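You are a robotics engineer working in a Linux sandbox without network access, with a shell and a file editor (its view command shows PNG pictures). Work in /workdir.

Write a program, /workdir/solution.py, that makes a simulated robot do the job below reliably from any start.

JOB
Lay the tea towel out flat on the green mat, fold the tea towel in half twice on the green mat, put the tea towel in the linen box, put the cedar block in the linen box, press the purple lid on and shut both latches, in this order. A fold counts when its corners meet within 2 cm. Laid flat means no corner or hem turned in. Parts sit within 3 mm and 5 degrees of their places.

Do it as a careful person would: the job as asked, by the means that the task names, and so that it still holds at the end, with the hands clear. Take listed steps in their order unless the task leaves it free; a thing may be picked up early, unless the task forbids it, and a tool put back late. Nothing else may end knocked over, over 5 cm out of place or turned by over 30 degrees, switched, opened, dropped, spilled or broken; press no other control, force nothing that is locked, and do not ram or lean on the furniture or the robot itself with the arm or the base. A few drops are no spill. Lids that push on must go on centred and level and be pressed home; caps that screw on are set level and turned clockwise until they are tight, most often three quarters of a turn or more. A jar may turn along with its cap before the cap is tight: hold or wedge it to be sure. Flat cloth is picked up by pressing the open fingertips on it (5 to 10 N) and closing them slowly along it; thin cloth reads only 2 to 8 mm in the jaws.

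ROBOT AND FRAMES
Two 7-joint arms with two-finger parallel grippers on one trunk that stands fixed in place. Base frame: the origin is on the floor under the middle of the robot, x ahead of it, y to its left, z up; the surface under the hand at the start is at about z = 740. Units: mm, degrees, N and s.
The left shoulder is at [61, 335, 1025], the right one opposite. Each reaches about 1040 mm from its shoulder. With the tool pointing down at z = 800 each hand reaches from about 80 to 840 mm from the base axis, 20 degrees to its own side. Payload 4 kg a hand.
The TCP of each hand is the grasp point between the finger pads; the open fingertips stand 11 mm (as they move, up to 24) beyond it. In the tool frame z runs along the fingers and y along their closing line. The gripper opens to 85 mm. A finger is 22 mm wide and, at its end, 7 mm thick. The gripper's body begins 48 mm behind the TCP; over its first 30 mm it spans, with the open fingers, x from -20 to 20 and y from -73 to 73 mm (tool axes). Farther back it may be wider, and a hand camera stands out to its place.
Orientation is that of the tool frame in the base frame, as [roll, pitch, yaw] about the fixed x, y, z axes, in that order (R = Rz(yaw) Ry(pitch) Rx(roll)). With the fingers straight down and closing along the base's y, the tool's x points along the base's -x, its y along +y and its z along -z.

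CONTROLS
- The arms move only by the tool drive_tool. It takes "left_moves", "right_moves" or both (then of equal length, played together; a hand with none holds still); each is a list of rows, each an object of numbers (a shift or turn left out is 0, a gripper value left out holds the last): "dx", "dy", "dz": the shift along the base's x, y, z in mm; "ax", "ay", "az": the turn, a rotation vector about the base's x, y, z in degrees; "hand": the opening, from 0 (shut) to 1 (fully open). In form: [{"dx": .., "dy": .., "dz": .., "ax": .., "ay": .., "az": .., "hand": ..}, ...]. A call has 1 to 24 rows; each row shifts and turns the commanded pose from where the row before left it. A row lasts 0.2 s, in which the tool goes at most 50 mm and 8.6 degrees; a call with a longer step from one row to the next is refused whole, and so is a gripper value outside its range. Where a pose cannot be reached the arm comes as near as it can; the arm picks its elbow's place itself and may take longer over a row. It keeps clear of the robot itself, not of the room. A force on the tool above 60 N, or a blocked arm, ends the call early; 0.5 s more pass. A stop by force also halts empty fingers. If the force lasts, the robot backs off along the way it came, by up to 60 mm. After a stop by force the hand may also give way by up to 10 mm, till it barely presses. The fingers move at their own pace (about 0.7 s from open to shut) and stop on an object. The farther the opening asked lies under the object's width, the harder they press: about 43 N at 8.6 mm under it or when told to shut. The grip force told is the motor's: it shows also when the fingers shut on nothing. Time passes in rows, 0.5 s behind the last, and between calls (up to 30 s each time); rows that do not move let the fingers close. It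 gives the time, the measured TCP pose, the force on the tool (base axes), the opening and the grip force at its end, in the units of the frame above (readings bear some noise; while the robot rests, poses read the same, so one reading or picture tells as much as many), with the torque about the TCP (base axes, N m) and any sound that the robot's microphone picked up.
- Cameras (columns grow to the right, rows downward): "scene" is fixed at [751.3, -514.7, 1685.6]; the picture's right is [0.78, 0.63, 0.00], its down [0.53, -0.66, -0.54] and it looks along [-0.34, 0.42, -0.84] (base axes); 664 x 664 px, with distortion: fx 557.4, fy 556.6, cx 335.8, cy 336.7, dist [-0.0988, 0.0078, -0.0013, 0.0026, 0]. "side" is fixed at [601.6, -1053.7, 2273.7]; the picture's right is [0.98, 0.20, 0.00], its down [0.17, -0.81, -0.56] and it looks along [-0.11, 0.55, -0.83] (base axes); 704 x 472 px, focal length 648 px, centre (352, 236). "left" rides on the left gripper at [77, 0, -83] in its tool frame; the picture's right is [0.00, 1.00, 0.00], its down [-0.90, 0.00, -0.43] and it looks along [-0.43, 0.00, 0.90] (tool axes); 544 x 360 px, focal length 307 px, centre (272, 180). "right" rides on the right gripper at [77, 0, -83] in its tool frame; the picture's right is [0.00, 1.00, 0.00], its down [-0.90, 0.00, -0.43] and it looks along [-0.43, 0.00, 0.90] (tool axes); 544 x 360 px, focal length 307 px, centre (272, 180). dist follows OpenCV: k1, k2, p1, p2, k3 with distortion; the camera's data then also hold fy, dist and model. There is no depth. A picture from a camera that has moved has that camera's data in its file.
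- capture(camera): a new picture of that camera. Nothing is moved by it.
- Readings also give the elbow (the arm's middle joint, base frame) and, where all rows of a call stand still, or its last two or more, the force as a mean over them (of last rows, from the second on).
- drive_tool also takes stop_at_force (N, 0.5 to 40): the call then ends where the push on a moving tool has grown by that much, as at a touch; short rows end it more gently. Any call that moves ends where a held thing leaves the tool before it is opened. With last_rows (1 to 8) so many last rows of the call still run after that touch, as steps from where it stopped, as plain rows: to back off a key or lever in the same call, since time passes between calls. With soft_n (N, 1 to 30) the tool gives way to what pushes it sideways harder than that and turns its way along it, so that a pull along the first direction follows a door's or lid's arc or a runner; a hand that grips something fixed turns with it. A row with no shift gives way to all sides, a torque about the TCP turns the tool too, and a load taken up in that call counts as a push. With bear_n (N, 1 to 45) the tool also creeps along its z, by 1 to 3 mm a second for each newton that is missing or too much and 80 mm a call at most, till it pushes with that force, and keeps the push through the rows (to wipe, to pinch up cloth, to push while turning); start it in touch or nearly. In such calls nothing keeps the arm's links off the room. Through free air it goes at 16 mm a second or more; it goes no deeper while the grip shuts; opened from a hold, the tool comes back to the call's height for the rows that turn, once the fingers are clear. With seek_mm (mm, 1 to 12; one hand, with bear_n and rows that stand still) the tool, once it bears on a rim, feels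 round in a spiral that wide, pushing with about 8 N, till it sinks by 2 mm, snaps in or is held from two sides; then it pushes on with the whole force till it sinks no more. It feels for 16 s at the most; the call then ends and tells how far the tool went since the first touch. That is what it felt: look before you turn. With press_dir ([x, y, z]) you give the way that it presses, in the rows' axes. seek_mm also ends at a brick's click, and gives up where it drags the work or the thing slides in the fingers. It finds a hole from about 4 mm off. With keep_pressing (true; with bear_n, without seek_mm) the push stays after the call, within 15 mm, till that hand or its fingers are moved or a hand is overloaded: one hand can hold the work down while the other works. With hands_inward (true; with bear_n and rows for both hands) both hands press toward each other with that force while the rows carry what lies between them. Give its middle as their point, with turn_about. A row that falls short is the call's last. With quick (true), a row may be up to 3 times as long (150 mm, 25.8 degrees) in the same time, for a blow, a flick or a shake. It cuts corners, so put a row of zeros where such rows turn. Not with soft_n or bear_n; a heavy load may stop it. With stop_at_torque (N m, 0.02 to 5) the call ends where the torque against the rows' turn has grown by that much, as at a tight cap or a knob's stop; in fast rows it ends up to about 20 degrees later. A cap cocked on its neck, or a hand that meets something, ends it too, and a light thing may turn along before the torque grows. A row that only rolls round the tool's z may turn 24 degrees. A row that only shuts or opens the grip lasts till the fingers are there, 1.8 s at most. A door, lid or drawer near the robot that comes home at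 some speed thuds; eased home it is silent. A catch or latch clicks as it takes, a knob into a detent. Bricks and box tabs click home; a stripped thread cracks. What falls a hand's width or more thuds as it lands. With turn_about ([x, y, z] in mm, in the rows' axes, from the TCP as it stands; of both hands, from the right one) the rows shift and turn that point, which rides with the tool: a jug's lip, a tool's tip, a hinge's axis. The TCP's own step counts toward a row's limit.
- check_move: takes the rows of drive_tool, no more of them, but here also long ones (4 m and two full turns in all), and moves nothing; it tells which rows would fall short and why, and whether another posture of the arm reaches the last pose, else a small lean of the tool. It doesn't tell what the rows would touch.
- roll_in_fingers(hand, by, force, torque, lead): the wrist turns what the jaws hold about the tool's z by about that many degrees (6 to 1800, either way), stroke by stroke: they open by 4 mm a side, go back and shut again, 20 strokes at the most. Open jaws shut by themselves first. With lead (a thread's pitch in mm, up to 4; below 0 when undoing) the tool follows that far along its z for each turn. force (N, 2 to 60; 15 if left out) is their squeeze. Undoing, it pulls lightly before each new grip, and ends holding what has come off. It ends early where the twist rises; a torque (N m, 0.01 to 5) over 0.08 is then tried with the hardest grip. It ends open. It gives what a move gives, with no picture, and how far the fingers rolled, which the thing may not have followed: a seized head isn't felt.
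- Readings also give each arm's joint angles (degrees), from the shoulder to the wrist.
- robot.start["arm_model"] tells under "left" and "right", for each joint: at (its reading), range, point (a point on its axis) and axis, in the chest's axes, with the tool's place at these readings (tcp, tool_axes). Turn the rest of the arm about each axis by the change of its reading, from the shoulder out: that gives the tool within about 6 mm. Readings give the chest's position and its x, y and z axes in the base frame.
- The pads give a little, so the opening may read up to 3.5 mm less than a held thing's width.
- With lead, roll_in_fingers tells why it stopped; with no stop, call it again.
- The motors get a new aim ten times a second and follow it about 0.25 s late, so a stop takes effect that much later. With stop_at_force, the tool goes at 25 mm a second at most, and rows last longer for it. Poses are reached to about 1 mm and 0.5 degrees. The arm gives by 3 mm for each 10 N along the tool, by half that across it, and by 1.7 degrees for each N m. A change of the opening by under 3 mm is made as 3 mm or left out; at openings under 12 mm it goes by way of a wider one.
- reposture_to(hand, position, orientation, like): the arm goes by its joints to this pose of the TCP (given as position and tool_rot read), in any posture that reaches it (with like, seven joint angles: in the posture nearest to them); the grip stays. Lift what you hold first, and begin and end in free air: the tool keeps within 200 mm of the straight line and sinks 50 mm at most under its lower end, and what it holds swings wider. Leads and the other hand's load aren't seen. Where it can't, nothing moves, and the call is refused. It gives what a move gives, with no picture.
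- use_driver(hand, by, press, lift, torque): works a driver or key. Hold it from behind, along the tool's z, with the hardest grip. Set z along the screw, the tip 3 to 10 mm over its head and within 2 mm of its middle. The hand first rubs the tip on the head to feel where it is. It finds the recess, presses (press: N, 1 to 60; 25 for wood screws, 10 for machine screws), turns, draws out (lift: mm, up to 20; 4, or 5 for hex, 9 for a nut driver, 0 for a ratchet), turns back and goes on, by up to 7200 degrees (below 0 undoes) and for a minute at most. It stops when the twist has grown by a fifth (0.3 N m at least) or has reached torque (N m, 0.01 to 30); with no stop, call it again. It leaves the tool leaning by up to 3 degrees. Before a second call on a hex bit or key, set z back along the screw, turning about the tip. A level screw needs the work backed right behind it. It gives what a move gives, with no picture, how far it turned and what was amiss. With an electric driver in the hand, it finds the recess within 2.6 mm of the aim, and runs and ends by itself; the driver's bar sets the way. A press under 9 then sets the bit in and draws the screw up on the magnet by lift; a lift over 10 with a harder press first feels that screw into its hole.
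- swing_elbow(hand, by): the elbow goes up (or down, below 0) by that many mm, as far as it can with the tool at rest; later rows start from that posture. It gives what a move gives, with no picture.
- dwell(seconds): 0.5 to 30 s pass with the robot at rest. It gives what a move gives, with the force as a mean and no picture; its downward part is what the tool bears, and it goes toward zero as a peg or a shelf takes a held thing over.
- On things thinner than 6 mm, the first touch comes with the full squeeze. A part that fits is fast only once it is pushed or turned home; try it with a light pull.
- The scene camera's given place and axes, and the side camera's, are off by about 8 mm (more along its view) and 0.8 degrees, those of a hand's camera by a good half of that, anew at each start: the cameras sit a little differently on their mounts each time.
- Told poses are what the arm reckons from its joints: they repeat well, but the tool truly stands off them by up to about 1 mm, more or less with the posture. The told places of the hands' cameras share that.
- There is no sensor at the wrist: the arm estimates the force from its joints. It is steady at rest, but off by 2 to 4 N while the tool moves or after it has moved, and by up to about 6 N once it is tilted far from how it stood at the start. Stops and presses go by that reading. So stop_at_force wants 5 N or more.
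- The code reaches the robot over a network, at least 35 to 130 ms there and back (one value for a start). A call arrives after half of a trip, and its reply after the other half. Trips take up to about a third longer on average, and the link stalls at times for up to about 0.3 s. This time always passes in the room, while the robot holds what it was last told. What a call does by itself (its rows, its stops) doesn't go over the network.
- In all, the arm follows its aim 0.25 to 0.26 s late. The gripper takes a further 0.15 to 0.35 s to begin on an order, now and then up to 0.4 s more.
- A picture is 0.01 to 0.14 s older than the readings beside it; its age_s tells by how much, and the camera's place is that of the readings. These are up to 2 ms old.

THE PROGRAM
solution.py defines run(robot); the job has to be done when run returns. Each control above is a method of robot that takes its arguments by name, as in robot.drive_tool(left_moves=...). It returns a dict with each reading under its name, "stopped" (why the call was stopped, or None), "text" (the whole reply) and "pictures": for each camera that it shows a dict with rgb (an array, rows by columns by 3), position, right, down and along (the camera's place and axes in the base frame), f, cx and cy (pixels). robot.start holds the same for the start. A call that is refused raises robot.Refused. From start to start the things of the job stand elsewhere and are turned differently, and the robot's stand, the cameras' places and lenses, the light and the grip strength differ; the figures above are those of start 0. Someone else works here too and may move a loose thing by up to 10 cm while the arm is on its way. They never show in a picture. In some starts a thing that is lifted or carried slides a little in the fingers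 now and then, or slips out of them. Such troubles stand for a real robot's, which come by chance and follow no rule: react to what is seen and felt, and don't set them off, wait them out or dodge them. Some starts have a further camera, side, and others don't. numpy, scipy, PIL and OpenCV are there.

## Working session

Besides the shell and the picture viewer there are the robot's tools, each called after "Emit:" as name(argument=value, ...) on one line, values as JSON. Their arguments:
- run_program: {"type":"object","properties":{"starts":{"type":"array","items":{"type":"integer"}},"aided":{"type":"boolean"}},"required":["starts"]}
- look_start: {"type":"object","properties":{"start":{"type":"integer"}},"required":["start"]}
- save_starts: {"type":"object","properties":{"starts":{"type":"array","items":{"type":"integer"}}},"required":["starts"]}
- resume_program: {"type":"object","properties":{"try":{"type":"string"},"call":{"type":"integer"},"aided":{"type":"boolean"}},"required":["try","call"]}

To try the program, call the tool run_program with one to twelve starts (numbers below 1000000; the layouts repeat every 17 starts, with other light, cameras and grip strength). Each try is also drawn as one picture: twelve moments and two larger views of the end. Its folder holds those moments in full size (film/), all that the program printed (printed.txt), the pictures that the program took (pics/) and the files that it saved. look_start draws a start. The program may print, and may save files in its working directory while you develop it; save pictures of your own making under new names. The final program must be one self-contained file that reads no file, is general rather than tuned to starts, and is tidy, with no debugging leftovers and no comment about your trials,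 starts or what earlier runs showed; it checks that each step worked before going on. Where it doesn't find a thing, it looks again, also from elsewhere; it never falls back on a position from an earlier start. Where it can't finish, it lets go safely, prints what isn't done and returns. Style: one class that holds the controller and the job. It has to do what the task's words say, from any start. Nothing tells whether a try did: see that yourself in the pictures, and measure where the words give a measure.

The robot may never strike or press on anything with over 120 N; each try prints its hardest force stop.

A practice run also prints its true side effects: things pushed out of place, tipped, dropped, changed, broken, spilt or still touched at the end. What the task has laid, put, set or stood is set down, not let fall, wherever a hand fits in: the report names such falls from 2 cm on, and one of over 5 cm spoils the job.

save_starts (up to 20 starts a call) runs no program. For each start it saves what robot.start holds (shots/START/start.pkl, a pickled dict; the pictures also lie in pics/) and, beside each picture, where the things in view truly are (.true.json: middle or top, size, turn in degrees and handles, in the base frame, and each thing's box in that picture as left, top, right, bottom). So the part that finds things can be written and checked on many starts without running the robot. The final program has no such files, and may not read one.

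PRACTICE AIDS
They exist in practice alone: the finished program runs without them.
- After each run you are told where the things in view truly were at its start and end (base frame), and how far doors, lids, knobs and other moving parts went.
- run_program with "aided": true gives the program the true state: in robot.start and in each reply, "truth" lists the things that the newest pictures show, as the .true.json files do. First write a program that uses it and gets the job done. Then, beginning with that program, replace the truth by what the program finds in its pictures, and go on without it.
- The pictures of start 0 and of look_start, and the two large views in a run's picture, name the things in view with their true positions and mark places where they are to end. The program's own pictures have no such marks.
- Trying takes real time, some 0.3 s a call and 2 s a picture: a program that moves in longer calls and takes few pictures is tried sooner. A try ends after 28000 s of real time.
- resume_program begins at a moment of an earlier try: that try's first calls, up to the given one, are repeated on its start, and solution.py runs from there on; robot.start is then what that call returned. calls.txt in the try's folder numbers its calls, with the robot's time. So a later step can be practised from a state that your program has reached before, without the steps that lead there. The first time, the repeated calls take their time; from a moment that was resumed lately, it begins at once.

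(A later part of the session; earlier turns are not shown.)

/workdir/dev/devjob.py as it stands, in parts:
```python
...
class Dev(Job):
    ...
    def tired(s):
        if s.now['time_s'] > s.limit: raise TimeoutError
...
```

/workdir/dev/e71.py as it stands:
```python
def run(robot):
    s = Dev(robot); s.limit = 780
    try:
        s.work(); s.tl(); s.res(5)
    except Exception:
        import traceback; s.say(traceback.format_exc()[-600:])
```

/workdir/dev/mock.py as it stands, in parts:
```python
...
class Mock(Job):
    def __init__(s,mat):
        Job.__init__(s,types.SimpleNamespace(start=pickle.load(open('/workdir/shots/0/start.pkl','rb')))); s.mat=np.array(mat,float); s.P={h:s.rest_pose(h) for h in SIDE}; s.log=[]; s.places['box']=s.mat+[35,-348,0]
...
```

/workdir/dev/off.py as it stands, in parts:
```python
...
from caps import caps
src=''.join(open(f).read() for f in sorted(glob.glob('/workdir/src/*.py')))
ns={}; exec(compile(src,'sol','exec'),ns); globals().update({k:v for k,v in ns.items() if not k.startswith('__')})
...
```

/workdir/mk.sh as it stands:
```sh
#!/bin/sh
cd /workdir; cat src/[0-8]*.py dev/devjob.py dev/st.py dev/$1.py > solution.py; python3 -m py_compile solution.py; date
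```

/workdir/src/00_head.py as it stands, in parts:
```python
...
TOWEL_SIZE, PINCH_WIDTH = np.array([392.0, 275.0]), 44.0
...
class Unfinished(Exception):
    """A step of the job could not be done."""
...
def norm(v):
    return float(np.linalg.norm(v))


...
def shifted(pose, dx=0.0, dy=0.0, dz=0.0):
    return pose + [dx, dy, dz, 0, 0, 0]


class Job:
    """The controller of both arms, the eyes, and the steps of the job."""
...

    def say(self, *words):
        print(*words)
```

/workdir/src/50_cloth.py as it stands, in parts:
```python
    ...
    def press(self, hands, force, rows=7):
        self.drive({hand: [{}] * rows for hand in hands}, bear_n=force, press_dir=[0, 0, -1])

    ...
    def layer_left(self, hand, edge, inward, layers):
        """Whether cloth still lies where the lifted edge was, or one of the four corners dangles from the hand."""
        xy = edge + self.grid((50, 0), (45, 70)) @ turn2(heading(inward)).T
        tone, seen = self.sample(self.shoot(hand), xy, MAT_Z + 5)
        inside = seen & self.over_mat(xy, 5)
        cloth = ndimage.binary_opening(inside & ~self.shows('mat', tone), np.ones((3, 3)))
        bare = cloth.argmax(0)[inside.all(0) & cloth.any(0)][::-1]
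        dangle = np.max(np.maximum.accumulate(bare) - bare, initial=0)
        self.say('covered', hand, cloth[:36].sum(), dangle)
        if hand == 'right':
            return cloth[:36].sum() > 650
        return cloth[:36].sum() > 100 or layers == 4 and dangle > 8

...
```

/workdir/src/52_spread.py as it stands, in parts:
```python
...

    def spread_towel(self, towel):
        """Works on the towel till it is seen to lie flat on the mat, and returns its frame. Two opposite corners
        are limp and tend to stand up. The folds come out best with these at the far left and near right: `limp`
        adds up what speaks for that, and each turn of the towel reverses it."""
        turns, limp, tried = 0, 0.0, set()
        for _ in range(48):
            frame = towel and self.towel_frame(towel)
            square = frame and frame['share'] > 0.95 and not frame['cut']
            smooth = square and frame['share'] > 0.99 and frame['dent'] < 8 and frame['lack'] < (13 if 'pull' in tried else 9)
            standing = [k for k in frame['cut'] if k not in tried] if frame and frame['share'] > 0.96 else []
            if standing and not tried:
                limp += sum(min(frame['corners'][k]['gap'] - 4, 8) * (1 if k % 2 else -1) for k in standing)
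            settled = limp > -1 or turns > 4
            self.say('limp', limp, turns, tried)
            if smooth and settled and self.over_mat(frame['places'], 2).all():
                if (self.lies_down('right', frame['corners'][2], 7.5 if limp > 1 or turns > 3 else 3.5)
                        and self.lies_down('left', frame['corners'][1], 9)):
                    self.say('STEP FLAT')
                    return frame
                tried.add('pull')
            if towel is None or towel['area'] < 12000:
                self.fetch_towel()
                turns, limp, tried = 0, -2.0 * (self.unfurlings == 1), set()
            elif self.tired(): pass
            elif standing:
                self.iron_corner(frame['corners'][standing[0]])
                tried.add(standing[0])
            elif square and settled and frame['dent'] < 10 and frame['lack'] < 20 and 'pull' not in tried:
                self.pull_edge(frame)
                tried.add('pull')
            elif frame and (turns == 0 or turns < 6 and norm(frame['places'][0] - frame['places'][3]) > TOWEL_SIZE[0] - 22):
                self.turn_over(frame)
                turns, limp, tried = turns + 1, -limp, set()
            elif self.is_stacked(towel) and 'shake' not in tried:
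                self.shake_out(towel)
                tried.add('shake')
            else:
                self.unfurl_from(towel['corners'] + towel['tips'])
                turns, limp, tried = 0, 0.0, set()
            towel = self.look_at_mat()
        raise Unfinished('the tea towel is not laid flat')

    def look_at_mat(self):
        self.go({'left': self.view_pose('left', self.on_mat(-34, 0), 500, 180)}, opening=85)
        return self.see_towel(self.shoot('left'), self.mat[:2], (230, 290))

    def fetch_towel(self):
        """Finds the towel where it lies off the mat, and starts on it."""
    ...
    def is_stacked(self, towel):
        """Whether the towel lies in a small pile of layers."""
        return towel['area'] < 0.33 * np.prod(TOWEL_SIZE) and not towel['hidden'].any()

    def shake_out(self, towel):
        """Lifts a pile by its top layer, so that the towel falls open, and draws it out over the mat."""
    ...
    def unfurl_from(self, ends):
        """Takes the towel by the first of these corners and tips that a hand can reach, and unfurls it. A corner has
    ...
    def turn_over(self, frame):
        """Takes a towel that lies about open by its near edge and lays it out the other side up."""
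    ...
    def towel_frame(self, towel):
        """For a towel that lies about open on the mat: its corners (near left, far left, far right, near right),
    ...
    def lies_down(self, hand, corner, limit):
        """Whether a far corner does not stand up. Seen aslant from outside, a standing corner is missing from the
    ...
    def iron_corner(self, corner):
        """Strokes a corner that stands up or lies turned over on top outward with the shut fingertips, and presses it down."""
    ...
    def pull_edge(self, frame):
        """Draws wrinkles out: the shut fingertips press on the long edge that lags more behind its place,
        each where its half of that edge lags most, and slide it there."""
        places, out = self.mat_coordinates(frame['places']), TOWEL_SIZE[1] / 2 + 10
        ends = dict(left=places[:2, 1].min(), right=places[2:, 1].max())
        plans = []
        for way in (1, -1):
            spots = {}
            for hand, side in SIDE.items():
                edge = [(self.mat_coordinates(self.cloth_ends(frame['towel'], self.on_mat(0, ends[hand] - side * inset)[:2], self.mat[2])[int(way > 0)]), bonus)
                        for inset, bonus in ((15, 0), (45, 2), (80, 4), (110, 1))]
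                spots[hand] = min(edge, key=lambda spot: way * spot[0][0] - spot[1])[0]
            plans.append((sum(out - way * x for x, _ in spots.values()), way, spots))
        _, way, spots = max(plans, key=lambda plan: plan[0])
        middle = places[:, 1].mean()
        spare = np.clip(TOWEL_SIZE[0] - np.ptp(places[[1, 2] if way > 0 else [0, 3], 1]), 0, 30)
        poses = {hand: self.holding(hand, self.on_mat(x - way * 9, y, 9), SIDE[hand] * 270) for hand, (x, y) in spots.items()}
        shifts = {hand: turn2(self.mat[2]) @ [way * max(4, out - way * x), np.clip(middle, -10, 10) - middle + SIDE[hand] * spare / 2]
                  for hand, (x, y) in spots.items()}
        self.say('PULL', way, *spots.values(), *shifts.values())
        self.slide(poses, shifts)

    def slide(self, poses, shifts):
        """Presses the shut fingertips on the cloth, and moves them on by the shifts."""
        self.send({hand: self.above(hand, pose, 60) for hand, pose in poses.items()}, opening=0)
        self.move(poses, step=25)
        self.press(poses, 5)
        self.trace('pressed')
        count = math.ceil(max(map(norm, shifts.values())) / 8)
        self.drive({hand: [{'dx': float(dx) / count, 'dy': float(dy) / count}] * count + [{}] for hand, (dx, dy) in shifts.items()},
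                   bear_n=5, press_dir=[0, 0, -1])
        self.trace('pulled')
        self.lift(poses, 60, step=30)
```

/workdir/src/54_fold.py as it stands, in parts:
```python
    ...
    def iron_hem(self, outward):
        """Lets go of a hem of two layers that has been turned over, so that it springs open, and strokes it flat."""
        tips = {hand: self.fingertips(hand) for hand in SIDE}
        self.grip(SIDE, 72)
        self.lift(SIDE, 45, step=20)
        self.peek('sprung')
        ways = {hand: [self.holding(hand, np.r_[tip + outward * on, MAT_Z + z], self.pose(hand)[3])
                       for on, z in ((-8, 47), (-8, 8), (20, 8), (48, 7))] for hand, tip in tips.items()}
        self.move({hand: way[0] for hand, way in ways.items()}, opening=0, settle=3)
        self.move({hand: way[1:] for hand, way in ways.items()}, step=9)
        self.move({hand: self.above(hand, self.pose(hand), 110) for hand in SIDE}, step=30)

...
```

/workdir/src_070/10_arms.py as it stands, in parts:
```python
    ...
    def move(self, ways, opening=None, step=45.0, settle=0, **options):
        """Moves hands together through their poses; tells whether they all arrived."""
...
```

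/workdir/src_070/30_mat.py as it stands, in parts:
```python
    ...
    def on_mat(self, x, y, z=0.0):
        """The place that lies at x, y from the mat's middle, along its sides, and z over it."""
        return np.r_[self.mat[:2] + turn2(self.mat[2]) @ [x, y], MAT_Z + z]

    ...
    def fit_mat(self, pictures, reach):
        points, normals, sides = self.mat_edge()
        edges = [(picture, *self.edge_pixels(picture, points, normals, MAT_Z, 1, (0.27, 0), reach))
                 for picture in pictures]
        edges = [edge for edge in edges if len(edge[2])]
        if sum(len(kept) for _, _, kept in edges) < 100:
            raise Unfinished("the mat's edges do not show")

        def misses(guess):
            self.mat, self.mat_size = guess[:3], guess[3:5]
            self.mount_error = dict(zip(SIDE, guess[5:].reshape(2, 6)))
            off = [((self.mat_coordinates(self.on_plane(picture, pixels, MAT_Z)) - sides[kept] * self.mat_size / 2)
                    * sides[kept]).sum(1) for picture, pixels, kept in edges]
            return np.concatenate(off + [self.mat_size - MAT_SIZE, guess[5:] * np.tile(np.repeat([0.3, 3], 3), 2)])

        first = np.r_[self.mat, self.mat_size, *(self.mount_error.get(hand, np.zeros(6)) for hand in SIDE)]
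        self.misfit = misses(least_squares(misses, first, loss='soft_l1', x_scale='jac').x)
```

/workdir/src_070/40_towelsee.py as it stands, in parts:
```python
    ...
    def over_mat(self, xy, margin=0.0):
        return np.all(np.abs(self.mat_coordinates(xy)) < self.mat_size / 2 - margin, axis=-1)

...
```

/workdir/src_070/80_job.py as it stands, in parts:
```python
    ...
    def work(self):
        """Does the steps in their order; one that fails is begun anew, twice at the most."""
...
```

```bash
cd /workdir && cp -r src src_071 && python3 - <<'E'
def sub(f,a,b):
    s=open(f).read(); assert s.count(a)==1,(f,a,s.count(a)); open(f,'w').write(s.replace(a,b))
f='src/52_spread.py'
s=open(f).read()
a=s.index('    def spread_towel'); b=s.index('    def look_at_mat')
s=s[:a]+'''    def spread_towel(self, towel):
        """Works on the towel till it is seen to lie flat on the mat, and returns its frame. Two opposite corners
        are limp and tend to stand up. The folds come out best with these at the far left and near right: `limp`
        adds up what speaks for that, and each turn of the towel reverses it."""
        turns, limp, tried = 0, 0.0, []
        for _ in range(48):
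            frame = towel and self.towel_frame(towel)
            standing = [k for k in frame['cut'] if k not in tried] if frame and frame['share'] > 0.96 else []
            if not tried:
                limp += sum(min(frame['corners'][k]['gap'] - 4, 8) * (1 if k % 2 else -1) for k in standing)
            square = frame and frame['share'] > 0.95 and not frame['cut'] and (limp > -1 or turns > 4)
            smooth = square and frame['share'] > 0.99 and frame['dent'] < 8 and frame['lack'] < (13 if 'pull' in tried else 9)
            placed = smooth and self.over_mat(frame['places'], 1).all()
            self.say('limp', limp, turns, tried)
            if (placed and self.lies_down('right', frame['corners'][2], 7.5 if limp > 1 or turns > 3 else 3.5)
                    and self.lies_down('left', frame['corners'][1], 9)):
                self.say('STEP FLAT')
                return frame
            if towel is None or towel['area'] < 12000:
                self.fetch_towel()
                turns, limp, tried = 0, -2.0 * (self.unfurlings == 1), []
            elif self.tired(): pass
            elif standing:
                self.iron_corner(frame['corners'][standing[0]])
                tried.append(standing[0])
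            elif square and not placed and frame['dent'] < 15 and frame['lack'] < 20 and tried.count('pull') < 2:
                self.pull_edge(frame)
                tried.append('pull')
            elif frame and (turns == 0 or turns < 6 and norm(frame['places'][0] - frame['places'][3]) > TOWEL_SIZE[0] - 22):
                self.turn_over(frame)
                turns, limp, tried = turns + 1, -limp, []
            elif self.is_stacked(towel) and 'shake' not in tried:
                self.shake_out(towel)
                tried.append('shake')
            else:
                self.unfurl_from(towel['corners'] + towel['tips'])
                turns, limp, tried = 0, 0.0, []
            towel = self.look_at_mat()
        raise Unfinished('the tea towel is not laid flat')

'''+s[b:]
open(f,'w').write(s)
sub(f,"self.on_mat(x - way * 9, y, 9)","self.on_mat(x - way * 9, y, 2)")
sub(f,"way * max(4, out - way * x)","way * max(1, out - way * x)")
sub(f,"""        self.move(poses, step=25)
        self.press(poses, 5)""","""        self.move({hand: [shifted(pose, dz=10), pose] for hand, pose in poses.items()}, step=25)
        self.press(poses, 7, 5)""")
sub(f,"bear_n=5, press_dir","bear_n=7, press_dir")
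sub('src/54_fold.py',"((-8, 47), (-8, 8), (20, 8), (48, 7))","((-8, 47), (-8, 9.5), (24, 9.5), (48, 7))")
sub('src/50_cloth.py',"dangle > 8","dangle > 6")
E
sed -n '/def pull_edge/,$p' src/52_spread.py; grep -E "frame|PULL|limp" runs/071_start117/log.txt | head -8 | cut -c1-170
```

```text
    def pull_edge(self, frame):
        """Draws wrinkles out: the shut fingertips press on the long edge that lags more behind its place,
        each where its half of that edge lags most, and slide it there."""
        places, out = self.mat_coordinates(frame['places']), TOWEL_SIZE[1] / 2 + 10
        ends = dict(left=places[:2, 1].min(), right=places[2:, 1].max())
        plans = []
        for way in (1, -1):
            spots = {}
            for hand, side in SIDE.items():
                edge = [(self.mat_coordinates(self.cloth_ends(frame['towel'], self.on_mat(0, ends[hand] - side * inset)[:2], self.mat[2])[int(way > 0)]), bonus)
                        for inset, bonus in ((15, 0), (45, 2), (80, 4), (110, 1))]
                spots[hand] = min(edge, key=lambda spot: way * spot[0][0] - spot[1])[0]
            plans.append((sum(out - way * x for x, _ in spots.values()), way, spots))
        _, way, spots = max(plans, key=lambda plan: plan[0])
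        middle = places[:, 1].mean()
        spare = np.clip(TOWEL_SIZE[0] - np.ptp(places[[1, 2] if way > 0 else [0, 3], 1]), 0, 30)
        poses = {hand: self.holding(hand, self.on_mat(x - way * 9, y, 2), SIDE[hand] * 270) for hand, (x, y) in spots.items()}
        shifts = {hand: turn2(self.mat[2]) @ [way * max(1, out - way * x), np.clip(middle, -10, 10) - middle + SIDE[hand] * spare / 2]
                  for hand, (x, y) in spots.items()}
        self.say('PULL', way, *spots.values(), *shifts.values())
        self.slide(poses, shifts)

    def slide(self, poses, shifts):
        """Presses the shut fingertips on the cloth, and moves them on by the shifts."""
        self.send({hand: self.above(hand, pose, 60) for hand, pose in poses.items()}, opening=0)
        self.move({hand: [shifted(pose, dz=10), pose] for hand, pose in poses.items()}, step=25)
        self.press(poses, 7, 5)
        self.trace('pressed')
        count = math.ceil(max(map(norm, shifts.values())) / 8)
        self.drive({hand: [{'dx': float(dx) / count, 'dy': float(dy) / count}] * count + [{}] for hand, (dx, dy) in shifts.items()},
                   bear_n=7, press_dir=[0, 0, -1])
        self.trace('pulled')
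        self.lift(poses, 60, step=30)

[22s 31r] limp 0.0 0 set()
[142s 506r] frame [[319.0, 178.0], [546.0, 171.0], [549.0, -213.0], [329.0, -220.0]] dent 5.4 lack 54.4 bare [0.0, 0.0, 0.0, 3.2] share 84.1 gaps [7.2, 3.2, 5.0, 1.5]
[142s 506r] limp -2.0 0 set()
[180s 600r] frame [[255.0, 197.0], [529.0, 178.0], [498.0, -211.0], [221.0, -196.0]] dent 11.4 lack 2.5 bare [2.7, 0.0, 2.6, 3.3] share 100.7 gaps [0.5, 7.0, 3.6, 2.2]
[180s 600r] limp 5.0 1 set()
[193s 618r] frame [[254.0, 197.0], [525.0, 176.0], [501.0, -210.0], [220.0, -195.0]] dent 12.4 lack 5.3 bare [2.8, 2.8, 2.2, 3.1] share 100.9 gaps [0.0, 3.9, 4.7, 3.2]
[193s 618r] limp 5.0 1 {1}
[220s 652r] frame [[255.0, 197.0], [525.0, 176.0], [501.0, -211.0], [221.0, -196.0]] dent 12.1 lack 4.8 bare [2.7, 2.8, 2.2, 3.3] share 101.0 gaps [0.0, 3.9, 4.5, 3.2]
```

```bash
cd /workdir && cat > dev/strip.py <<'E'
import glob,re,ast,sys
s=''.join(open(f).read() for f in sorted(glob.glob('/workdir/src/*.py')))
s=s.replace("    def say(self, *words):\n        print(*words)\n\n","")
s=s.replace("            elif self.tired(): pass\n","")
s=s.replace("self.misfit = misses(","misses(")
s=re.sub(r"\n +before = self\.now[^\n]*","",s)
s=re.sub(r"\n +self\.(say|trace|tl|peek|res)\([^\n]*","",s)
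s=s.rstrip('\n')+'\n\n\ndef run(robot):\n    Job(robot).work()\n'
t=ast.parse(s)
assert not re.search(r'self\.(say|trace|tl|peek|res|tired|misfit)\b',s)
names=[n.name for n in ast.walk(t) if isinstance(n,ast.FunctionDef)]+[x.id for n in t.body if isinstance(n,ast.Assign) for x in ast.walk(n.targets[0]) if isinstance(x,ast.Name)]
print('unused:',[n for n in names if len(re.findall(r'\b'+n+r'\b',s))<2 and n not in('run','__init__')])
print('long:',[(k+1,len(l)) for k,l in enumerate(s.split('\n')) if len(l)>130], len(s.split('\n')))
open(sys.argv[1],'w').write(s)
E
python3 dev/strip.py final.py; python3 dev/mock.py 2>&1 | grep -cE "NOREACH|WOUND|Error"; ./mk.sh e71
```

```text
unused: []
long: [(222, 134), (279, 144), (489, 132), (556, 134), (689, 131), (796, 131), (939, 132), (945, 136), (946, 136), (989, 134), (1005, 140), (1024, 138), (1037, 138), (1053, 160), (1061, 134), (1071, 132), (1088, 134), (1097, 133), (1112, 138), (1115, 136), (1187, 144), (1202, 142), (1561, 134), (1595, 144)] 1665
0
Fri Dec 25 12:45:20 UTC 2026
```

Emit:
run_program(starts=[119,120,121,122,123,124,125,126,127,128,129,130], aided=true)

```text
start 119: the program ran to its end; ended at 519 s after 273 calls; force stops 0; side effects: none; picture: runs/072_start119/film.png
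truly, at the start (base frame, mm): tea towel middle [700.0, -63.0, 762.0], its own corners [[757.0, 39.0, 742.0], [650.0, -60.0, 741.0], [682.0, -189.0, 742.0], [801.0, -45.0, 741.0]], 24% lying open; green mat top [390.0, -20.0, 743.0], turned -90.0 degrees; linen box top [425.0, -368.0, 744.0], turned -180.0 degrees; cedar block middle [664.0, 218.0, 749.0], turned -156.0 degrees; linen box lid middle [390.0, 338.0, 749.0], turned -180.0 degrees; tennis ball middle [656.0, -239.0, 778.0], turned 125.0 degrees; linen box left latch middle [589.0, -368.0, 784.0], turned to 118.0 degrees (shut 0.0, open 120.0); linen box middle [425.0, -368.0, 775.0], turned -180.0 degrees; ball dish middle [656.0, -239.0, 755.0], turned -55.0 degrees; linen box right latch middle [262.0, -368.0, 784.0], turned to 118.0 degrees (shut 0.0, open 120.0)
truly, at the end (base frame, mm): tea towel middle [439.0, -364.0, 748.0], its own corners [[521.0, -297.0, 746.0], [521.0, -299.0, 744.0], [532.0, -298.0, 748.0], [530.0, -292.0, 745.0]], 27% lying open; green mat top [390.0, -20.0, 743.0], turned -90.0 degrees; linen box top [424.0, -367.0, 744.0], turned 180.0 degrees; cedar block middle [425.0, -369.0, 756.0], turned 114.0 degrees; linen box lid middle [424.0, -367.0, 807.0], turned 180.0 degrees; linen box middle [424.0, -367.0, 775.0], turned 180.0 degrees; linen box left latch middle [570.0, -367.0, 806.0], turned to -0.0 degrees (shut 0.0, open 120.0); linen box right latch middle [279.0, -366.0, 806.0], turned to -0.0 degrees (shut 0.0, open 120.0); wooden insert middle [635.0, 795.0, 759.0], turned -91.0 degrees; wash basket middle [730.0, -645.0, 777.0], turned -90.0 degrees
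truly, parts that move: linen box left latch turns from 0 (shut) to 120 (open) degrees: 118 at the start, -0 to 118.6 on the way, -0 at the end; linen box right latch turns from 0 (shut) to 120 (open) degrees: 118 at the start, -0 to 119.8 on the way, -0 at the end
The job is done.

start 120: the program ran to its end; ended at 804 s after 402 calls; force stops 0; side effects: none; picture: runs/072_start120/film.png
truly, at the start (base frame, mm): tea towel middle [680.0, -32.0, 763.0], its own corners [[689.0, 81.0, 742.0], [627.0, -49.0, 741.0], [682.0, -138.0, 741.0], [767.0, 14.0, 742.0]], 20% lying open; green mat top [440.0, 30.0, 743.0], turned -90.0 degrees; linen box top [475.0, -318.0, 744.0], turned -180.0 degrees; cedar block middle [641.0, 254.0, 749.0], turned -107.0 degrees; linen box lid middle [440.0, 388.0, 749.0], turned -180.0 degrees; linen box middle [475.0, -318.0, 775.0], turned -180.0 degrees; linen box left latch middle [639.0, -318.0, 784.0], turned to 118.0 degrees (shut 0.0, open 120.0); linen box right latch middle [312.0, -318.0, 784.0], turned to 118.0 degrees (shut 0.0, open 120.0); tennis ball middle [700.0, -206.0, 778.0], turned 95.0 degrees; ball dish middle [700.0, -206.0, 755.0], turned -85.0 degrees
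truly, at the end (base frame, mm): tea towel middle [477.0, -35.0, 757.0], its own corners [[460.0, 141.0, 753.0], [527.0, 50.0, 766.0], [421.0, -63.0, 744.0], [459.0, 23.0, 744.0]], 26% lying open; green mat top [440.0, 30.0, 743.0], turned -90.0 degrees; linen box top [475.0, -318.0, 744.0], turned -180.0 degrees; cedar block middle [641.0, 254.0, 749.0], turned -107.0 degrees; linen box lid middle [440.0, 388.0, 749.0], turned -180.0 degrees; linen box middle [475.0, -318.0, 775.0], turned -180.0 degrees; linen box right latch middle [312.0, -318.0, 784.0], turned to 118.5 degrees (shut 0.0, open 120.0); yellow t-shirt middle [775.0, -584.0, 776.0], its own corners (two of the hem, then the upper outer ends) [[706.0, -586.0, 745.0], [763.0, -584.0, 745.0], [803.0, -681.0, 745.0], [714.0, -505.0, 750.0]], the middle of its top edge [882.0, -599.0, 746.0], 21% lying open; linen box left latch middle [639.0, -318.0, 784.0], turned to 118.5 degrees (shut 0.0, open 120.0); wash basket middle [780.0, -595.0, 777.0], turned -90.0 degrees
truly, parts that move: linen box left latch turns from 0 (shut) to 120 (open) degrees: 118 at the start, 118 to 118.5 on the way, 118.5 at the end; linen box right latch turns from 0 (shut) to 120 (open) degrees: 118 at the start, 118 to 118.5 on the way, 118.5 at the end

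start 121: the program ran to its end; ended at 891 s after 464 calls; force stops 0; side effects: none; picture: runs/072_start121/film.png
truly, at the start (base frame, mm): tea towel middle [727.0, -22.0, 760.0], its own corners [[772.0, 93.0, 742.0], [671.0, -14.0, 742.0], [683.0, -144.0, 741.0], [844.0, 28.0, 741.0]], 24% lying open; green mat top [440.0, 30.0, 743.0], turned -90.0 degrees; linen box top [475.0, -318.0, 744.0], turned -180.0 degrees; cedar block middle [697.0, 237.0, 749.0], turned -26.0 degrees; linen box lid middle [440.0, 388.0, 749.0], turned -180.0 degrees; linen box right latch middle [312.0, -318.0, 784.0], turned to 118.0 degrees (shut 0.0, open 120.0); linen box middle [475.0, -318.0, 775.0], turned -180.0 degrees; linen box left latch middle [639.0, -318.0, 784.0], turned to 118.0 degrees (shut 0.0, open 120.0); tennis ball middle [699.0, -259.0, 778.0], turned 104.0 degrees; ball dish middle [699.0, -259.0, 755.0], turned -76.0 degrees
truly, at the end (base frame, mm): tea towel middle [366.0, -30.0, 749.0], its own corners [[316.0, 57.0, 756.0], [328.0, 63.0, 744.0], [310.0, 65.0, 761.0], [300.0, 56.0, 763.0]], 25% lying open; green mat top [440.0, 30.0, 743.0], turned -90.0 degrees; linen box top [475.0, -318.0, 744.0], turned -180.0 degrees; cedar block middle [697.0, 237.0, 749.0], turned -26.0 degrees; linen box lid middle [440.0, 388.0, 749.0], turned -180.0 degrees; linen box middle [475.0, -318.0, 775.0], turned -180.0 degrees; linen box right latch middle [312.0, -318.0, 784.0], turned to 118.0 degrees (shut 0.0, open 120.0); linen box left latch middle [639.0, -318.0, 784.0], turned to 118.0 degrees (shut 0.0, open 120.0); yellow t-shirt middle [775.0, -584.0, 776.0], its own corners (two of the hem, then the upper outer ends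) [[706.0, -586.0, 745.0], [763.0, -584.0, 745.0], [803.0, -681.0, 745.0], [714.0, -505.0, 750.0]], the middle of its top edge [882.0, -599.0, 746.0], 21% lying open; wash basket middle [780.0, -595.0, 777.0], turned -90.0 degrees
truly, parts that move: linen box right latch turns from 0 (shut) to 120 (open) degrees: 118 at the start, 118 to 118 on the way, 118 at the end; linen box left latch turns from 0 (shut) to 120 (open) degrees: 118 at the start, 118 to 118 on the way, 118 at the end

start 122: the program ran to its end; ended at 850 s after 435 calls; force stops 0; side effects: none; picture: runs/072_start122/film.png
truly, at the start (base frame, mm): tea towel middle [712.0, -71.0, 765.0], its own corners [[715.0, 52.0, 742.0], [656.0, -86.0, 742.0], [730.0, -185.0, 741.0], [749.0, 6.0, 741.0]], 21% lying open; green mat top [390.0, -20.0, 743.0], turned -90.0 degrees; linen box top [425.0, -368.0, 744.0], turned 180.0 degrees; cedar block middle [678.0, 265.0, 749.0], turned -152.0 degrees; linen box lid middle [390.0, 338.0, 749.0], turned 180.0 degrees; linen box middle [425.0, -368.0, 775.0], turned 180.0 degrees; linen box right latch middle [262.0, -368.0, 784.0], turned to 118.0 degrees (shut 0.0, open 120.0); linen box left latch middle [588.0, -368.0, 784.0], turned to 118.0 degrees (shut 0.0, open 120.0); tennis ball middle [688.0, -258.0, 778.0], turned 61.0 degrees; ball dish middle [688.0, -258.0, 755.0], turned -119.0 degrees
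truly, at the end (base frame, mm): tea towel middle [318.0, -34.0, 747.0], its own corners [[240.0, 54.0, 747.0], [250.0, 50.0, 744.0], [315.0, 60.0, 752.0], [240.0, 51.0, 750.0]], 28% lying open; green mat top [390.0, -20.0, 743.0], turned -90.0 degrees; linen box top [425.0, -368.0, 744.0], turned 180.0 degrees; cedar block middle [678.0, 265.0, 749.0], turned -152.0 degrees; linen box lid middle [390.0, 338.0, 749.0], turned 180.0 degrees; linen box middle [425.0, -368.0, 775.0], turned 180.0 degrees; linen box left latch middle [588.0, -368.0, 784.0], turned to 118.0 degrees (shut 0.0, open 120.0); linen box right latch middle [262.0, -368.0, 784.0], turned to 118.0 degrees (shut 0.0, open 120.0); yellow t-shirt middle [725.0, -634.0, 776.0], its own corners (two of the hem, then the upper outer ends) [[655.0, -636.0, 745.0], [713.0, -634.0, 745.0], [752.0, -731.0, 745.0], [664.0, -556.0, 750.0]], the middle of its top edge [831.0, -650.0, 746.0], 21% lying open; wash basket middle [730.0, -645.0, 777.0], turned -90.0 degrees
truly, parts that move: linen box right latch turns from 0 (shut) to 120 (open) degrees: 118 at the start, 118 to 118 on the way, 118 at the end; linen box left latch turns from 0 (shut) to 120 (open) degrees: 118 at the start, 118 to 118 on the way, 118 at the end; games box right latch turns from 0 (shut) to 120 (open) degrees: 118 at the start, 118 to 118 on the way, 118 at the end

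start 123: the program ran to its end; ended at 813 s after 419 calls; force stops 0; side effects: none; picture: runs/072_start123/film.png
truly, at the start (base frame, mm): tea towel middle [728.0, 49.0, 762.0], its own corners [[764.0, 155.0, 741.0], [674.0, 38.0, 742.0], [698.0, -61.0, 741.0], [778.0, 97.0, 742.0]], 18% lying open; green mat top [390.0, 30.0, 743.0], turned -90.0 degrees; linen box top [425.0, -318.0, 744.0], turned -180.0 degrees; cedar block middle [720.0, 334.0, 749.0], turned -77.0 degrees; linen box lid middle [390.0, 388.0, 749.0], turned -180.0 degrees; linen box left latch middle [589.0, -318.0, 784.0], turned to 118.0 degrees (shut 0.0, open 120.0); linen box middle [425.0, -318.0, 775.0], turned -180.0 degrees; tennis ball middle [703.0, -185.0, 778.0], turned 106.0 degrees; ball dish middle [703.0, -185.0, 755.0], turned -74.0 degrees; linen box right latch middle [262.0, -318.0, 784.0], turned to 118.0 degrees (shut 0.0, open 120.0)
truly, at the end (base frame, mm): tea towel middle [346.0, 229.0, 759.0], its own corners [[326.0, 343.0, 756.0], [179.0, 121.0, 722.0], [288.0, 182.0, 744.0], [534.0, 287.0, 754.0]], 42% lying open; green mat top [390.0, 30.0, 743.0], turned -90.0 degrees; linen box top [425.0, -318.0, 744.0], turned -180.0 degrees; cedar block middle [720.0, 334.0, 749.0], turned -77.0 degrees; linen box lid middle [390.0, 388.0, 749.0], turned -180.0 degrees; linen box middle [425.0, -318.0, 775.0], turned -180.0 degrees; yellow t-shirt middle [725.0, -584.0, 776.0], its own corners (two of the hem, then the upper outer ends) [[656.0, -586.0, 745.0], [713.0, -584.0, 745.0], [753.0, -681.0, 745.0], [664.0, -506.0, 750.0]], the middle of its top edge [832.0, -599.0, 746.0], 21% lying open; wash basket middle [730.0, -595.0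, 777.0], turned -90.0 degrees; linen box left latch middle [589.0, -318.0, 784.0], turned to 118.0 degrees (shut 0.0, open 120.0); linen box right latch middle [262.0, -318.0, 784.0], turned to 118.0 degrees (shut 0.0, open 120.0)
truly, parts that move: linen box left latch turns from 0 (shut) to 120 (open) degrees: 118 at the start, 118 to 118 on the way, 118 at the end; linen box right latch turns from 0 (shut) to 120 (open) degrees: 118 at the start, 118 to 118 on the way, 118 at the end

start 124: the program ran to its end; ended at 575 s after 312 calls; force stops 0; side effects: none; picture: runs/072_start124/film.png
truly, at the start (base frame, mm): tea towel middle [771.0, -15.0, 762.0], its own corners [[732.0, 114.0, 742.0], [717.0, -35.0, 741.0], [834.0, -85.0, 741.0], [838.0, 52.0, 741.0]], 23% lying open; green mat top [490.0, 30.0, 743.0], turned -90.0 degrees; linen box top [525.0, -318.0, 744.0], turned 180.0 degrees; cedar block middle [746.0, 441.0, 749.0], turned -73.0 degrees; linen box lid middle [490.0, 388.0, 749.0], turned 180.0 degrees; linen box middle [525.0, -318.0, 775.0], turned 180.0 degrees; linen box right latch middle [362.0, -318.0, 784.0], turned to 118.0 degrees (shut 0.0, open 120.0); linen box left latch middle [688.0, -318.0, 784.0], turned to 118.0 degrees (shut 0.0, open 120.0); tennis ball middle [750.0, -274.0, 778.0], turned 108.0 degrees; ball dish middle [750.0, -274.0, 755.0], turned -72.0 degrees
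truly, at the end (base frame, mm): tea towel middle [529.0, -316.0, 748.0], its own corners [[619.0, -261.0, 746.0], [619.0, -261.0, 744.0], [629.0, -263.0, 751.0], [629.0, -255.0, 745.0]], 28% lying open; green mat top [490.0, 30.0, 743.0], turned -90.0 degrees; linen box top [525.0, -317.0, 744.0], turned 180.0 degrees; cedar block middle [526.0, -317.0, 757.0], turned -55.0 degrees; linen box lid middle [525.0, -317.0, 807.0], turned 180.0 degrees; pawn middle [495.0, 777.0, 760.0], turned -83.0 degrees; die middle [552.0, 777.0, 751.0], turned -85.0 degrees; pawn middle [495.0, 833.0, 760.0], turned -97.0 degrees; linen box right latch middle [380.0, -316.0, 806.0], turned to -0.0 degrees (shut 0.0, open 120.0); dice shaker middle [615.0, 777.0, 760.0], turned -87.0 degrees; counter tub middle [552.0, 833.0, 757.0], turned -92.0 degrees; linen box middle [525.0, -317.0, 775.0], turned 180.0 degrees; counter tub middle [552.0, 889.0, 757.0], turned -93.0 degrees; card pack middle [612.0, 865.0, 761.0], turned -94.0 degrees; linen box left latch middle [670.0, -317.0, 806.0], turned to -0.0 degrees (shut 0.0, open 120.0); die middle [552.0, 945.0, 751.0], turned -84.0 degrees
truly, parts that move: linen box right latch turns from 0 (shut) to 120 (open) degrees: 118 at the start, -0 to 120 on the way, -0 at the end; linen box left latch turns from 0 (shut) to 120 (open) degrees: 118 at the start, -0 to 118.6 on the way, -0 at the end
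The job is done.

start 125: the program ran to its end; ended at 835 s after 426 calls; force stops 0; side effects: none; picture: runs/072_start125/film.png
truly, at the start (base frame, mm): tea towel middle [680.0, -46.0, 761.0], its own corners [[730.0, 59.0, 742.0], [624.0, -48.0, 741.0], [655.0, -152.0, 741.0], [780.0, -15.0, 741.0]], 22% lying open; green mat top [390.0, -20.0, 743.0], turned -90.0 degrees; linen box top [425.0, -368.0, 744.0], turned -180.0 degrees; cedar block middle [782.0, 122.0, 749.0], turned 177.0 degrees; linen box lid middle [390.0, 338.0, 749.0], turned -180.0 degrees; pawn middle [395.0, 727.0, 760.0], turned -83.0 degrees; die middle [452.0, 727.0, 751.0], turned -85.0 degrees; dice shaker middle [515.0, 727.0, 760.0], turned -87.0 degrees; counter tub middle [452.0, 783.0, 757.0], turned -92.0 degrees; pawn middle [395.0, 783.0, 760.0], turned -97.0 degrees; card pack middle [512.0, 815.0, 761.0], turned -94.0 degrees; counter tub middle [452.0, 839.0, 757.0], turned -93.0 degrees; wooden insert middle [635.0, 795.0, 759.0], turned -91.0 degrees; die middle [452.0, 895.0, 751.0], turned -84.0 degrees; sand timer middle [512.0, 895.0, 761.0], turned -86.0 degrees; linen box middle [425.0, -368.0, 775.0], turned -180.0 degrees
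truly, at the end (base frame, mm): tea towel middle [292.0, -42.0, 750.0], its own corners [[218.0, 45.0, 741.0], [228.0, 48.0, 770.0], [257.0, 52.0, 745.0], [263.0, 54.0, 746.0]], 27% lying open; green mat top [390.0, -20.0, 743.0], turned -90.0 degrees; linen box top [425.0, -368.0, 744.0], turned -180.0 degrees; cedar block middle [782.0, 122.0, 749.0], turned 177.0 degrees; linen box lid middle [390.0, 338.0, 749.0], turned -180.0 degrees; linen box middle [425.0, -368.0, 775.0], turned -180.0 degrees; linen box left latch middle [589.0, -368.0, 784.0], turned to 118.0 degrees (shut 0.0, open 120.0); linen box right latch middle [262.0, -368.0, 784.0], turned to 118.0 degrees (shut 0.0, open 120.0); yellow t-shirt middle [725.0, -634.0, 776.0], its own corners (two of the hem, then the upper outer ends) [[656.0, -636.0, 745.0], [713.0, -634.0, 745.0], [753.0, -731.0, 745.0], [665.0, -556.0, 750.0]], the middle of its top edge [832.0, -649.0, 746.0], 21% lying open; wash basket middle [730.0, -645.0, 777.0], turned -90.0 degrees
truly, parts that move: linen box left latch turns from 0 (shut) to 120 (open) degrees: 118 at the start, 118 to 118 on the way, 118 at the end; linen box right latch turns from 0 (shut) to 120 (open) degrees: 118 at the start, 118 to 118 on the way, 118 at the end

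start 126: the program ran to its end; ended at 510 s after 256 calls; force stops 0; side effects: none; picture: runs/072_start126/film.png
truly, at the start (base frame, mm): tea towel middle [682.0, -51.0, 761.0], its own corners [[666.0, 73.0, 742.0], [637.0, -74.0, 741.0], [721.0, -181.0, 741.0], [779.0, 17.0, 741.0]], 25% lying open; green mat top [390.0, -20.0, 743.0], turned -90.0 degrees; linen box top [425.0, -368.0, 744.0], turned 180.0 degrees; cedar block middle [571.0, 340.0, 749.0], turned -99.0 degrees; linen box lid middle [390.0, 338.0, 749.0], turned 180.0 degrees; tennis ball middle [667.0, -263.0, 778.0], turned 104.0 degrees; linen box left latch middle [588.0, -368.0, 784.0], turned to 118.0 degrees (shut 0.0, open 120.0); linen box middle [425.0, -368.0, 775.0], turned 180.0 degrees; ball dish middle [667.0, -263.0, 755.0], turned -76.0 degrees; linen box right latch middle [262.0, -368.0, 784.0], turned to 118.0 degrees (shut 0.0, open 120.0)
truly, at the end (base frame, mm): tea towel middle [430.0, -361.0, 748.0], its own corners [[525.0, -304.0, 745.0], [526.0, -310.0, 744.0], [516.0, -303.0, 756.0], [530.0, -302.0, 745.0]], 26% lying open; green mat top [390.0, -20.0, 743.0], turned -90.0 degrees; linen box top [424.0, -367.0, 744.0], turned 180.0 degrees; cedar block middle [420.0, -366.0, 757.0], turned 118.0 degrees; linen box lid middle [424.0, -367.0, 807.0], turned 180.0 degrees; pawn middle [395.0, 727.0, 760.0], turned -83.0 degrees; die middle [452.0, 727.0, 751.0], turned -85.0 degrees; dice shaker middle [515.0, 727.0, 760.0], turned -87.0 degrees; counter tub middle [452.0, 783.0, 757.0], turned -92.0 degrees; pawn middle [395.0, 783.0, 760.0], turned -97.0 degrees; linen box middle [424.0, -367.0, 775.0], turned 180.0 degrees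; card pack middle [512.0, 815.0, 761.0], turned -94.0 degrees; linen box left latch middle [569.0, -367.0, 806.0], turned to -0.0 degrees (shut 0.0, open 120.0); linen box right latch middle [279.0, -367.0, 806.0], turned to -0.0 degrees (shut 0.0, open 120.0); counter tub middle [452.0, 839.0, 757.0], turned -93.0 degrees; yellow t-shirt middle [725.0, -634.0, 776.0], its own corners (two of the hem, then the upper outer ends) [[655.0, -636.0, 745.0], [713.0, -634.0, 745.0], [752.0, -731.0, 745.0], [664.0, -556.0, 750.0]], the middle of its top edge [831.0, -650.0, 746.0], 21% lying open
truly, parts that move: linen box left latch turns from 0 (shut) to 120 (open) degrees: 118 at the start, -0 to 118.6 on the way, -0 at the end; linen box right latch turns from 0 (shut) to 120 (open) degrees: 118 at the start, -0 to 120 on the way, -0 at the end
The job is done.

start 127: the program ran to its end; ended at 803 s after 422 calls; force stops 0; side effects: none; picture: runs/072_start127/film.png
truly, at the start (base frame, mm): tea towel middle [728.0, -6.0, 761.0], its own corners [[729.0, 116.0, 741.0], [679.0, -24.0, 741.0], [741.0, -135.0, 741.0], [809.0, 41.0, 741.0]], 24% lying open; green mat top [440.0, -20.0, 743.0], turned -90.0 degrees; linen box top [475.0, -368.0, 744.0], turned -180.0 degrees; cedar block middle [841.0, 236.0, 749.0], turned 114.0 degrees; linen box lid middle [440.0, 338.0, 749.0], turned -180.0 degrees; linen box middle [475.0, -368.0, 775.0], turned -180.0 degrees; linen box right latch middle [312.0, -368.0, 784.0], turned to 118.0 degrees (shut 0.0, open 120.0); linen box left latch middle [639.0, -368.0, 784.0], turned to 118.0 degrees (shut 0.0, open 120.0); tennis ball middle [744.0, -257.0, 778.0], turned 91.0 degrees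; ball dish middle [744.0, -257.0, 755.0], turned -89.0 degrees
truly, at the end (base frame, mm): tea towel middle [454.0, -69.0, 756.0], its own corners [[507.0, 15.0, 749.0], [488.0, 55.0, 762.0], [448.0, 47.0, 762.0], [457.0, -101.0, 754.0]], 32% lying open; green mat top [440.0, -20.0, 743.0], turned -90.0 degrees; linen box top [475.0, -368.0, 744.0], turned -180.0 degrees; cedar block middle [841.0, 236.0, 749.0], turned 114.0 degrees; linen box lid middle [440.0, 338.0, 749.0], turned -180.0 degrees; linen box middle [475.0, -368.0, 775.0], turned -180.0 degrees; linen box right latch middle [312.0, -368.0, 784.0], turned to 118.0 degrees (shut 0.0, open 120.0); linen box left latch middle [639.0, -368.0, 784.0], turned to 118.0 degrees (shut 0.0, open 120.0); yellow t-shirt middle [775.0, -634.0, 776.0], its own corners (two of the hem, then the upper outer ends) [[706.0, -636.0, 745.0], [763.0, -634.0, 745.0], [803.0, -731.0, 745.0], [715.0, -555.0, 750.0]], the middle of its top edge [882.0, -649.0, 746.0], 21% lying open; wash basket middle [780.0, -645.0, 777.0], turned -90.0 degrees
truly, parts that move: linen box right latch turns from 0 (shut) to 120 (open) degrees: 118 at the start, 118 to 118 on the way, 118 at the end; linen box left latch turns from 0 (shut) to 120 (open) degrees: 118 at the start, 118 to 118 on the way, 118 at the end; games box right latch turns from 0 (shut) to 120 (open) degrees: 118 at the start, 118 to 118 on the way, 118 at the end

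start 128: the program ran to its end; ended at 796 s after 421 calls; force stops 0; side effects: none; picture: runs/072_start128/film.png
truly, at the start (base frame, mm): tea towel middle [687.0, -49.0, 761.0], its own corners [[744.0, 52.0, 742.0], [634.0, -41.0, 741.0], [675.0, -171.0, 741.0], [787.0, -7.0, 741.0]], 25% lying open; green mat top [390.0, -20.0, 743.0], turned -90.0 degrees; linen box top [425.0, -368.0, 744.0], turned 180.0 degrees; cedar block middle [697.0, 321.0, 749.0], turned -44.0 degrees; linen box lid middle [390.0, 338.0, 749.0], turned 180.0 degrees; linen box left latch middle [588.0, -368.0, 784.0], turned to 118.0 degrees (shut 0.0, open 120.0); tennis ball middle [663.0, -299.0, 778.0], turned 114.0 degrees; linen box middle [425.0, -368.0, 775.0], turned 180.0 degrees; ball dish middle [663.0, -299.0, 755.0], turned -66.0 degrees; pawn middle [395.0, 727.0, 760.0], turned -83.0 degrees; die middle [452.0, 727.0, 751.0], turned -85.0 degrees; pawn middle [395.0, 783.0, 760.0], turned -97.0 degrees; linen box right latch middle [262.0, -368.0, 784.0], turned to 118.0 degrees (shut 0.0, open 120.0); dice shaker middle [515.0, 727.0, 760.0], turned -87.0 degrees; counter tub middle [452.0, 783.0, 757.0], turned -92.0 degrees; counter tub middle [452.0, 839.0, 757.0], turned -93.0 degrees
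truly, at the end (base frame, mm): tea towel middle [431.0, -370.0, 750.0], its own corners [[526.0, -305.0, 744.0], [513.0, -309.0, 744.0], [515.0, -300.0, 758.0], [521.0, -298.0, 751.0]], 26% lying open; green mat top [390.0, -20.0, 743.0], turned -90.0 degrees; linen box top [425.0, -367.0, 744.0], turned 179.0 degrees; cedar block middle [428.0, -363.0, 758.0], turned -65.0 degrees; linen box lid middle [425.0, -367.0, 807.0], turned 179.0 degrees; pawn middle [395.0, 727.0, 760.0], turned -83.0 degrees; die middle [452.0, 727.0, 751.0], turned -85.0 degrees; dice shaker middle [515.0, 727.0, 760.0], turned -87.0 degrees; linen box middle [425.0, -367.0, 775.0], turned 179.0 degrees; linen box left latch middle [570.0, -370.0, 806.0], turned to -0.0 degrees (shut 0.0, open 120.0); linen box right latch middle [279.0, -364.0, 806.0], turned to -0.0 degrees (shut 0.0, open 120.0); yellow t-shirt middle [725.0, -634.0, 776.0], its own corners (two of the hem, then the upper outer ends) [[655.0, -636.0, 745.0], [713.0, -634.0, 745.0], [752.0, -731.0, 745.0], [664.0, -556.0, 750.0]], the middle of its top edge [831.0, -650.0, 746.0], 21% lying open; wooden insert middle [635.0, 795.0, 759.0], turned -91.0 degrees; wash basket middle [730.0, -645.0, 777.0], turned -90.0 degrees; tennis ball middle [663.0, -299.0, 778.0], turned 114.0 degrees
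truly, parts that move: linen box left latch turns from 0 (shut) to 120 (open) degrees: 118 at the start, -0 to 118.6 on the way, -0 at the end; linen box right latch turns from 0 (shut) to 120 (open) degrees: 118 at the start, -0 to 119.4 on the way, -0 at the end
The job is done.

start 129: the program ran to its end; ended at 895 s after 467 calls; force stops 0; side effects: none; picture: runs/072_start129/film.png
truly, at the start (base frame, mm): tea towel middle [670.0, -5.0, 764.0], its own corners [[673.0, 114.0, 741.0], [617.0, -29.0, 741.0], [665.0, -136.0, 741.0], [753.0, 62.0, 741.0]], 24% lying open; green mat top [390.0, -20.0, 743.0], turned -90.0 degrees; linen box top [425.0, -368.0, 744.0], turned -180.0 degrees; cedar block middle [642.0, 279.0, 749.0], turned 56.0 degrees; linen box lid middle [390.0, 338.0, 749.0], turned -180.0 degrees; linen box middle [425.0, -368.0, 775.0], turned -180.0 degrees; linen box left latch middle [589.0, -368.0, 784.0], turned to 118.0 degrees (shut 0.0, open 120.0); linen box right latch middle [262.0, -368.0, 784.0], turned to 118.0 degrees (shut 0.0, open 120.0); tennis ball middle [672.0, -289.0, 778.0], turned 64.0 degrees; ball dish middle [672.0, -289.0, 755.0], turned -116.0 degrees
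truly, at the end (base frame, mm): tea towel middle [431.0, -371.0, 748.0], its own corners [[527.0, -312.0, 748.0], [523.0, -303.0, 745.0], [520.0, -307.0, 745.0], [522.0, -313.0, 744.0]], 27% lying open; green mat top [390.0, -20.0, 743.0], turned -90.0 degrees; linen box top [424.0, -367.0, 744.0], turned 178.0 degrees; cedar block middle [423.0, -367.0, 757.0], turned -65.0 degrees; linen box lid middle [424.0, -367.0, 807.0], turned 178.0 degrees; linen box middle [424.0, -367.0, 775.0], turned 178.0 degrees; linen box left latch middle [569.0, -371.0, 806.0], turned to -0.0 degrees (shut 0.0, open 120.0); linen box right latch middle [278.0, -363.0, 806.0], turned to -0.0 degrees (shut 0.0, open 120.0); yellow t-shirt middle [725.0, -634.0, 776.0], its own corners (two of the hem, then the upper outer ends) [[656.0, -636.0, 745.0], [713.0, -634.0, 745.0], [753.0, -731.0, 745.0], [665.0, -556.0, 750.0]], the middle of its top edge [832.0, -649.0, 746.0], 21% lying open; wooden insert middle [635.0, 795.0, 759.0], turned -91.0 degrees; wash basket middle [730.0, -645.0, 777.0], turned -90.0 degrees; tennis ball middle [672.0, -289.0, 778.0], turned 64.0 degrees
truly, parts that move: linen box left latch turns from 0 (shut) to 120 (open) degrees: 118 at the start, -0 to 118.6 on the way, -0 at the end; linen box right latch turns from 0 (shut) to 120 (open) degrees: 118 at the start, -0 to 119.5 on the way, -0 at the end; games box right latch turns from 0 (shut) to 120 (open) degrees: 118 at the start, 118 to 118 on the way, 118 at the end
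The job is done.

start 130: the program ran to its end; ended at 819 s after 407 calls; force stops 0; side effects: none; picture: runs/072_start130/film.png
truly, at the start (base frame, mm): tea towel middle [798.0, 42.0, 761.0], its own corners [[824.0, 157.0, 742.0], [753.0, 31.0, 741.0], [829.0, -72.0, 741.0], [903.0, 104.0, 741.0]], 22% lying open; green mat top [490.0, 30.0, 743.0], turned -90.0 degrees; linen box top [525.0, -318.0, 744.0], turned -180.0 degrees; cedar block middle [710.0, 304.0, 749.0], turned -112.0 degrees; linen box lid middle [490.0, 388.0, 749.0], turned -180.0 degrees; linen box right latch middle [362.0, -318.0, 784.0], turned to 118.0 degrees (shut 0.0, open 120.0); linen box middle [525.0, -318.0, 775.0], turned -180.0 degrees; linen box left latch middle [689.0, -318.0, 784.0], turned to 118.0 degrees (shut 0.0, open 120.0); tennis ball middle [760.0, -161.0, 778.0], turned 82.0 degrees; ball dish middle [760.0, -161.0, 755.0], turned -98.0 degrees
truly, at the end (base frame, mm): tea towel middle [417.0, -28.0, 750.0], its own corners [[360.0, 43.0, 744.0], [378.0, 63.0, 753.0], [363.0, 54.0, 752.0], [353.0, 57.0, 750.0]], 24% lying open; green mat top [490.0, 30.0, 743.0], turned -90.0 degrees; linen box top [525.0, -319.0, 744.0], turned 180.0 degrees; cedar block middle [710.0, 304.0, 749.0], turned -112.0 degrees; linen box lid middle [490.0, 388.0, 749.0], turned -180.0 degrees; linen box right latch middle [361.0, -318.0, 784.0], turned to 118.1 degrees (shut 0.0, open 120.0); linen box middle [525.0, -319.0, 775.0], turned 180.0 degrees; linen box left latch middle [688.0, -321.0, 784.0], turned to 118.1 degrees (shut 0.0, open 120.0)
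truly, parts that move: linen box right latch turns from 0 (shut) to 120 (open) degrees: 118 at the start, 118 to 118.1 on the way, 118.1 at the end; linen box left latch turns from 0 (shut) to 120 (open) degrees: 118 at the start, 118 to 118.1 on the way, 118.1 at the end
```

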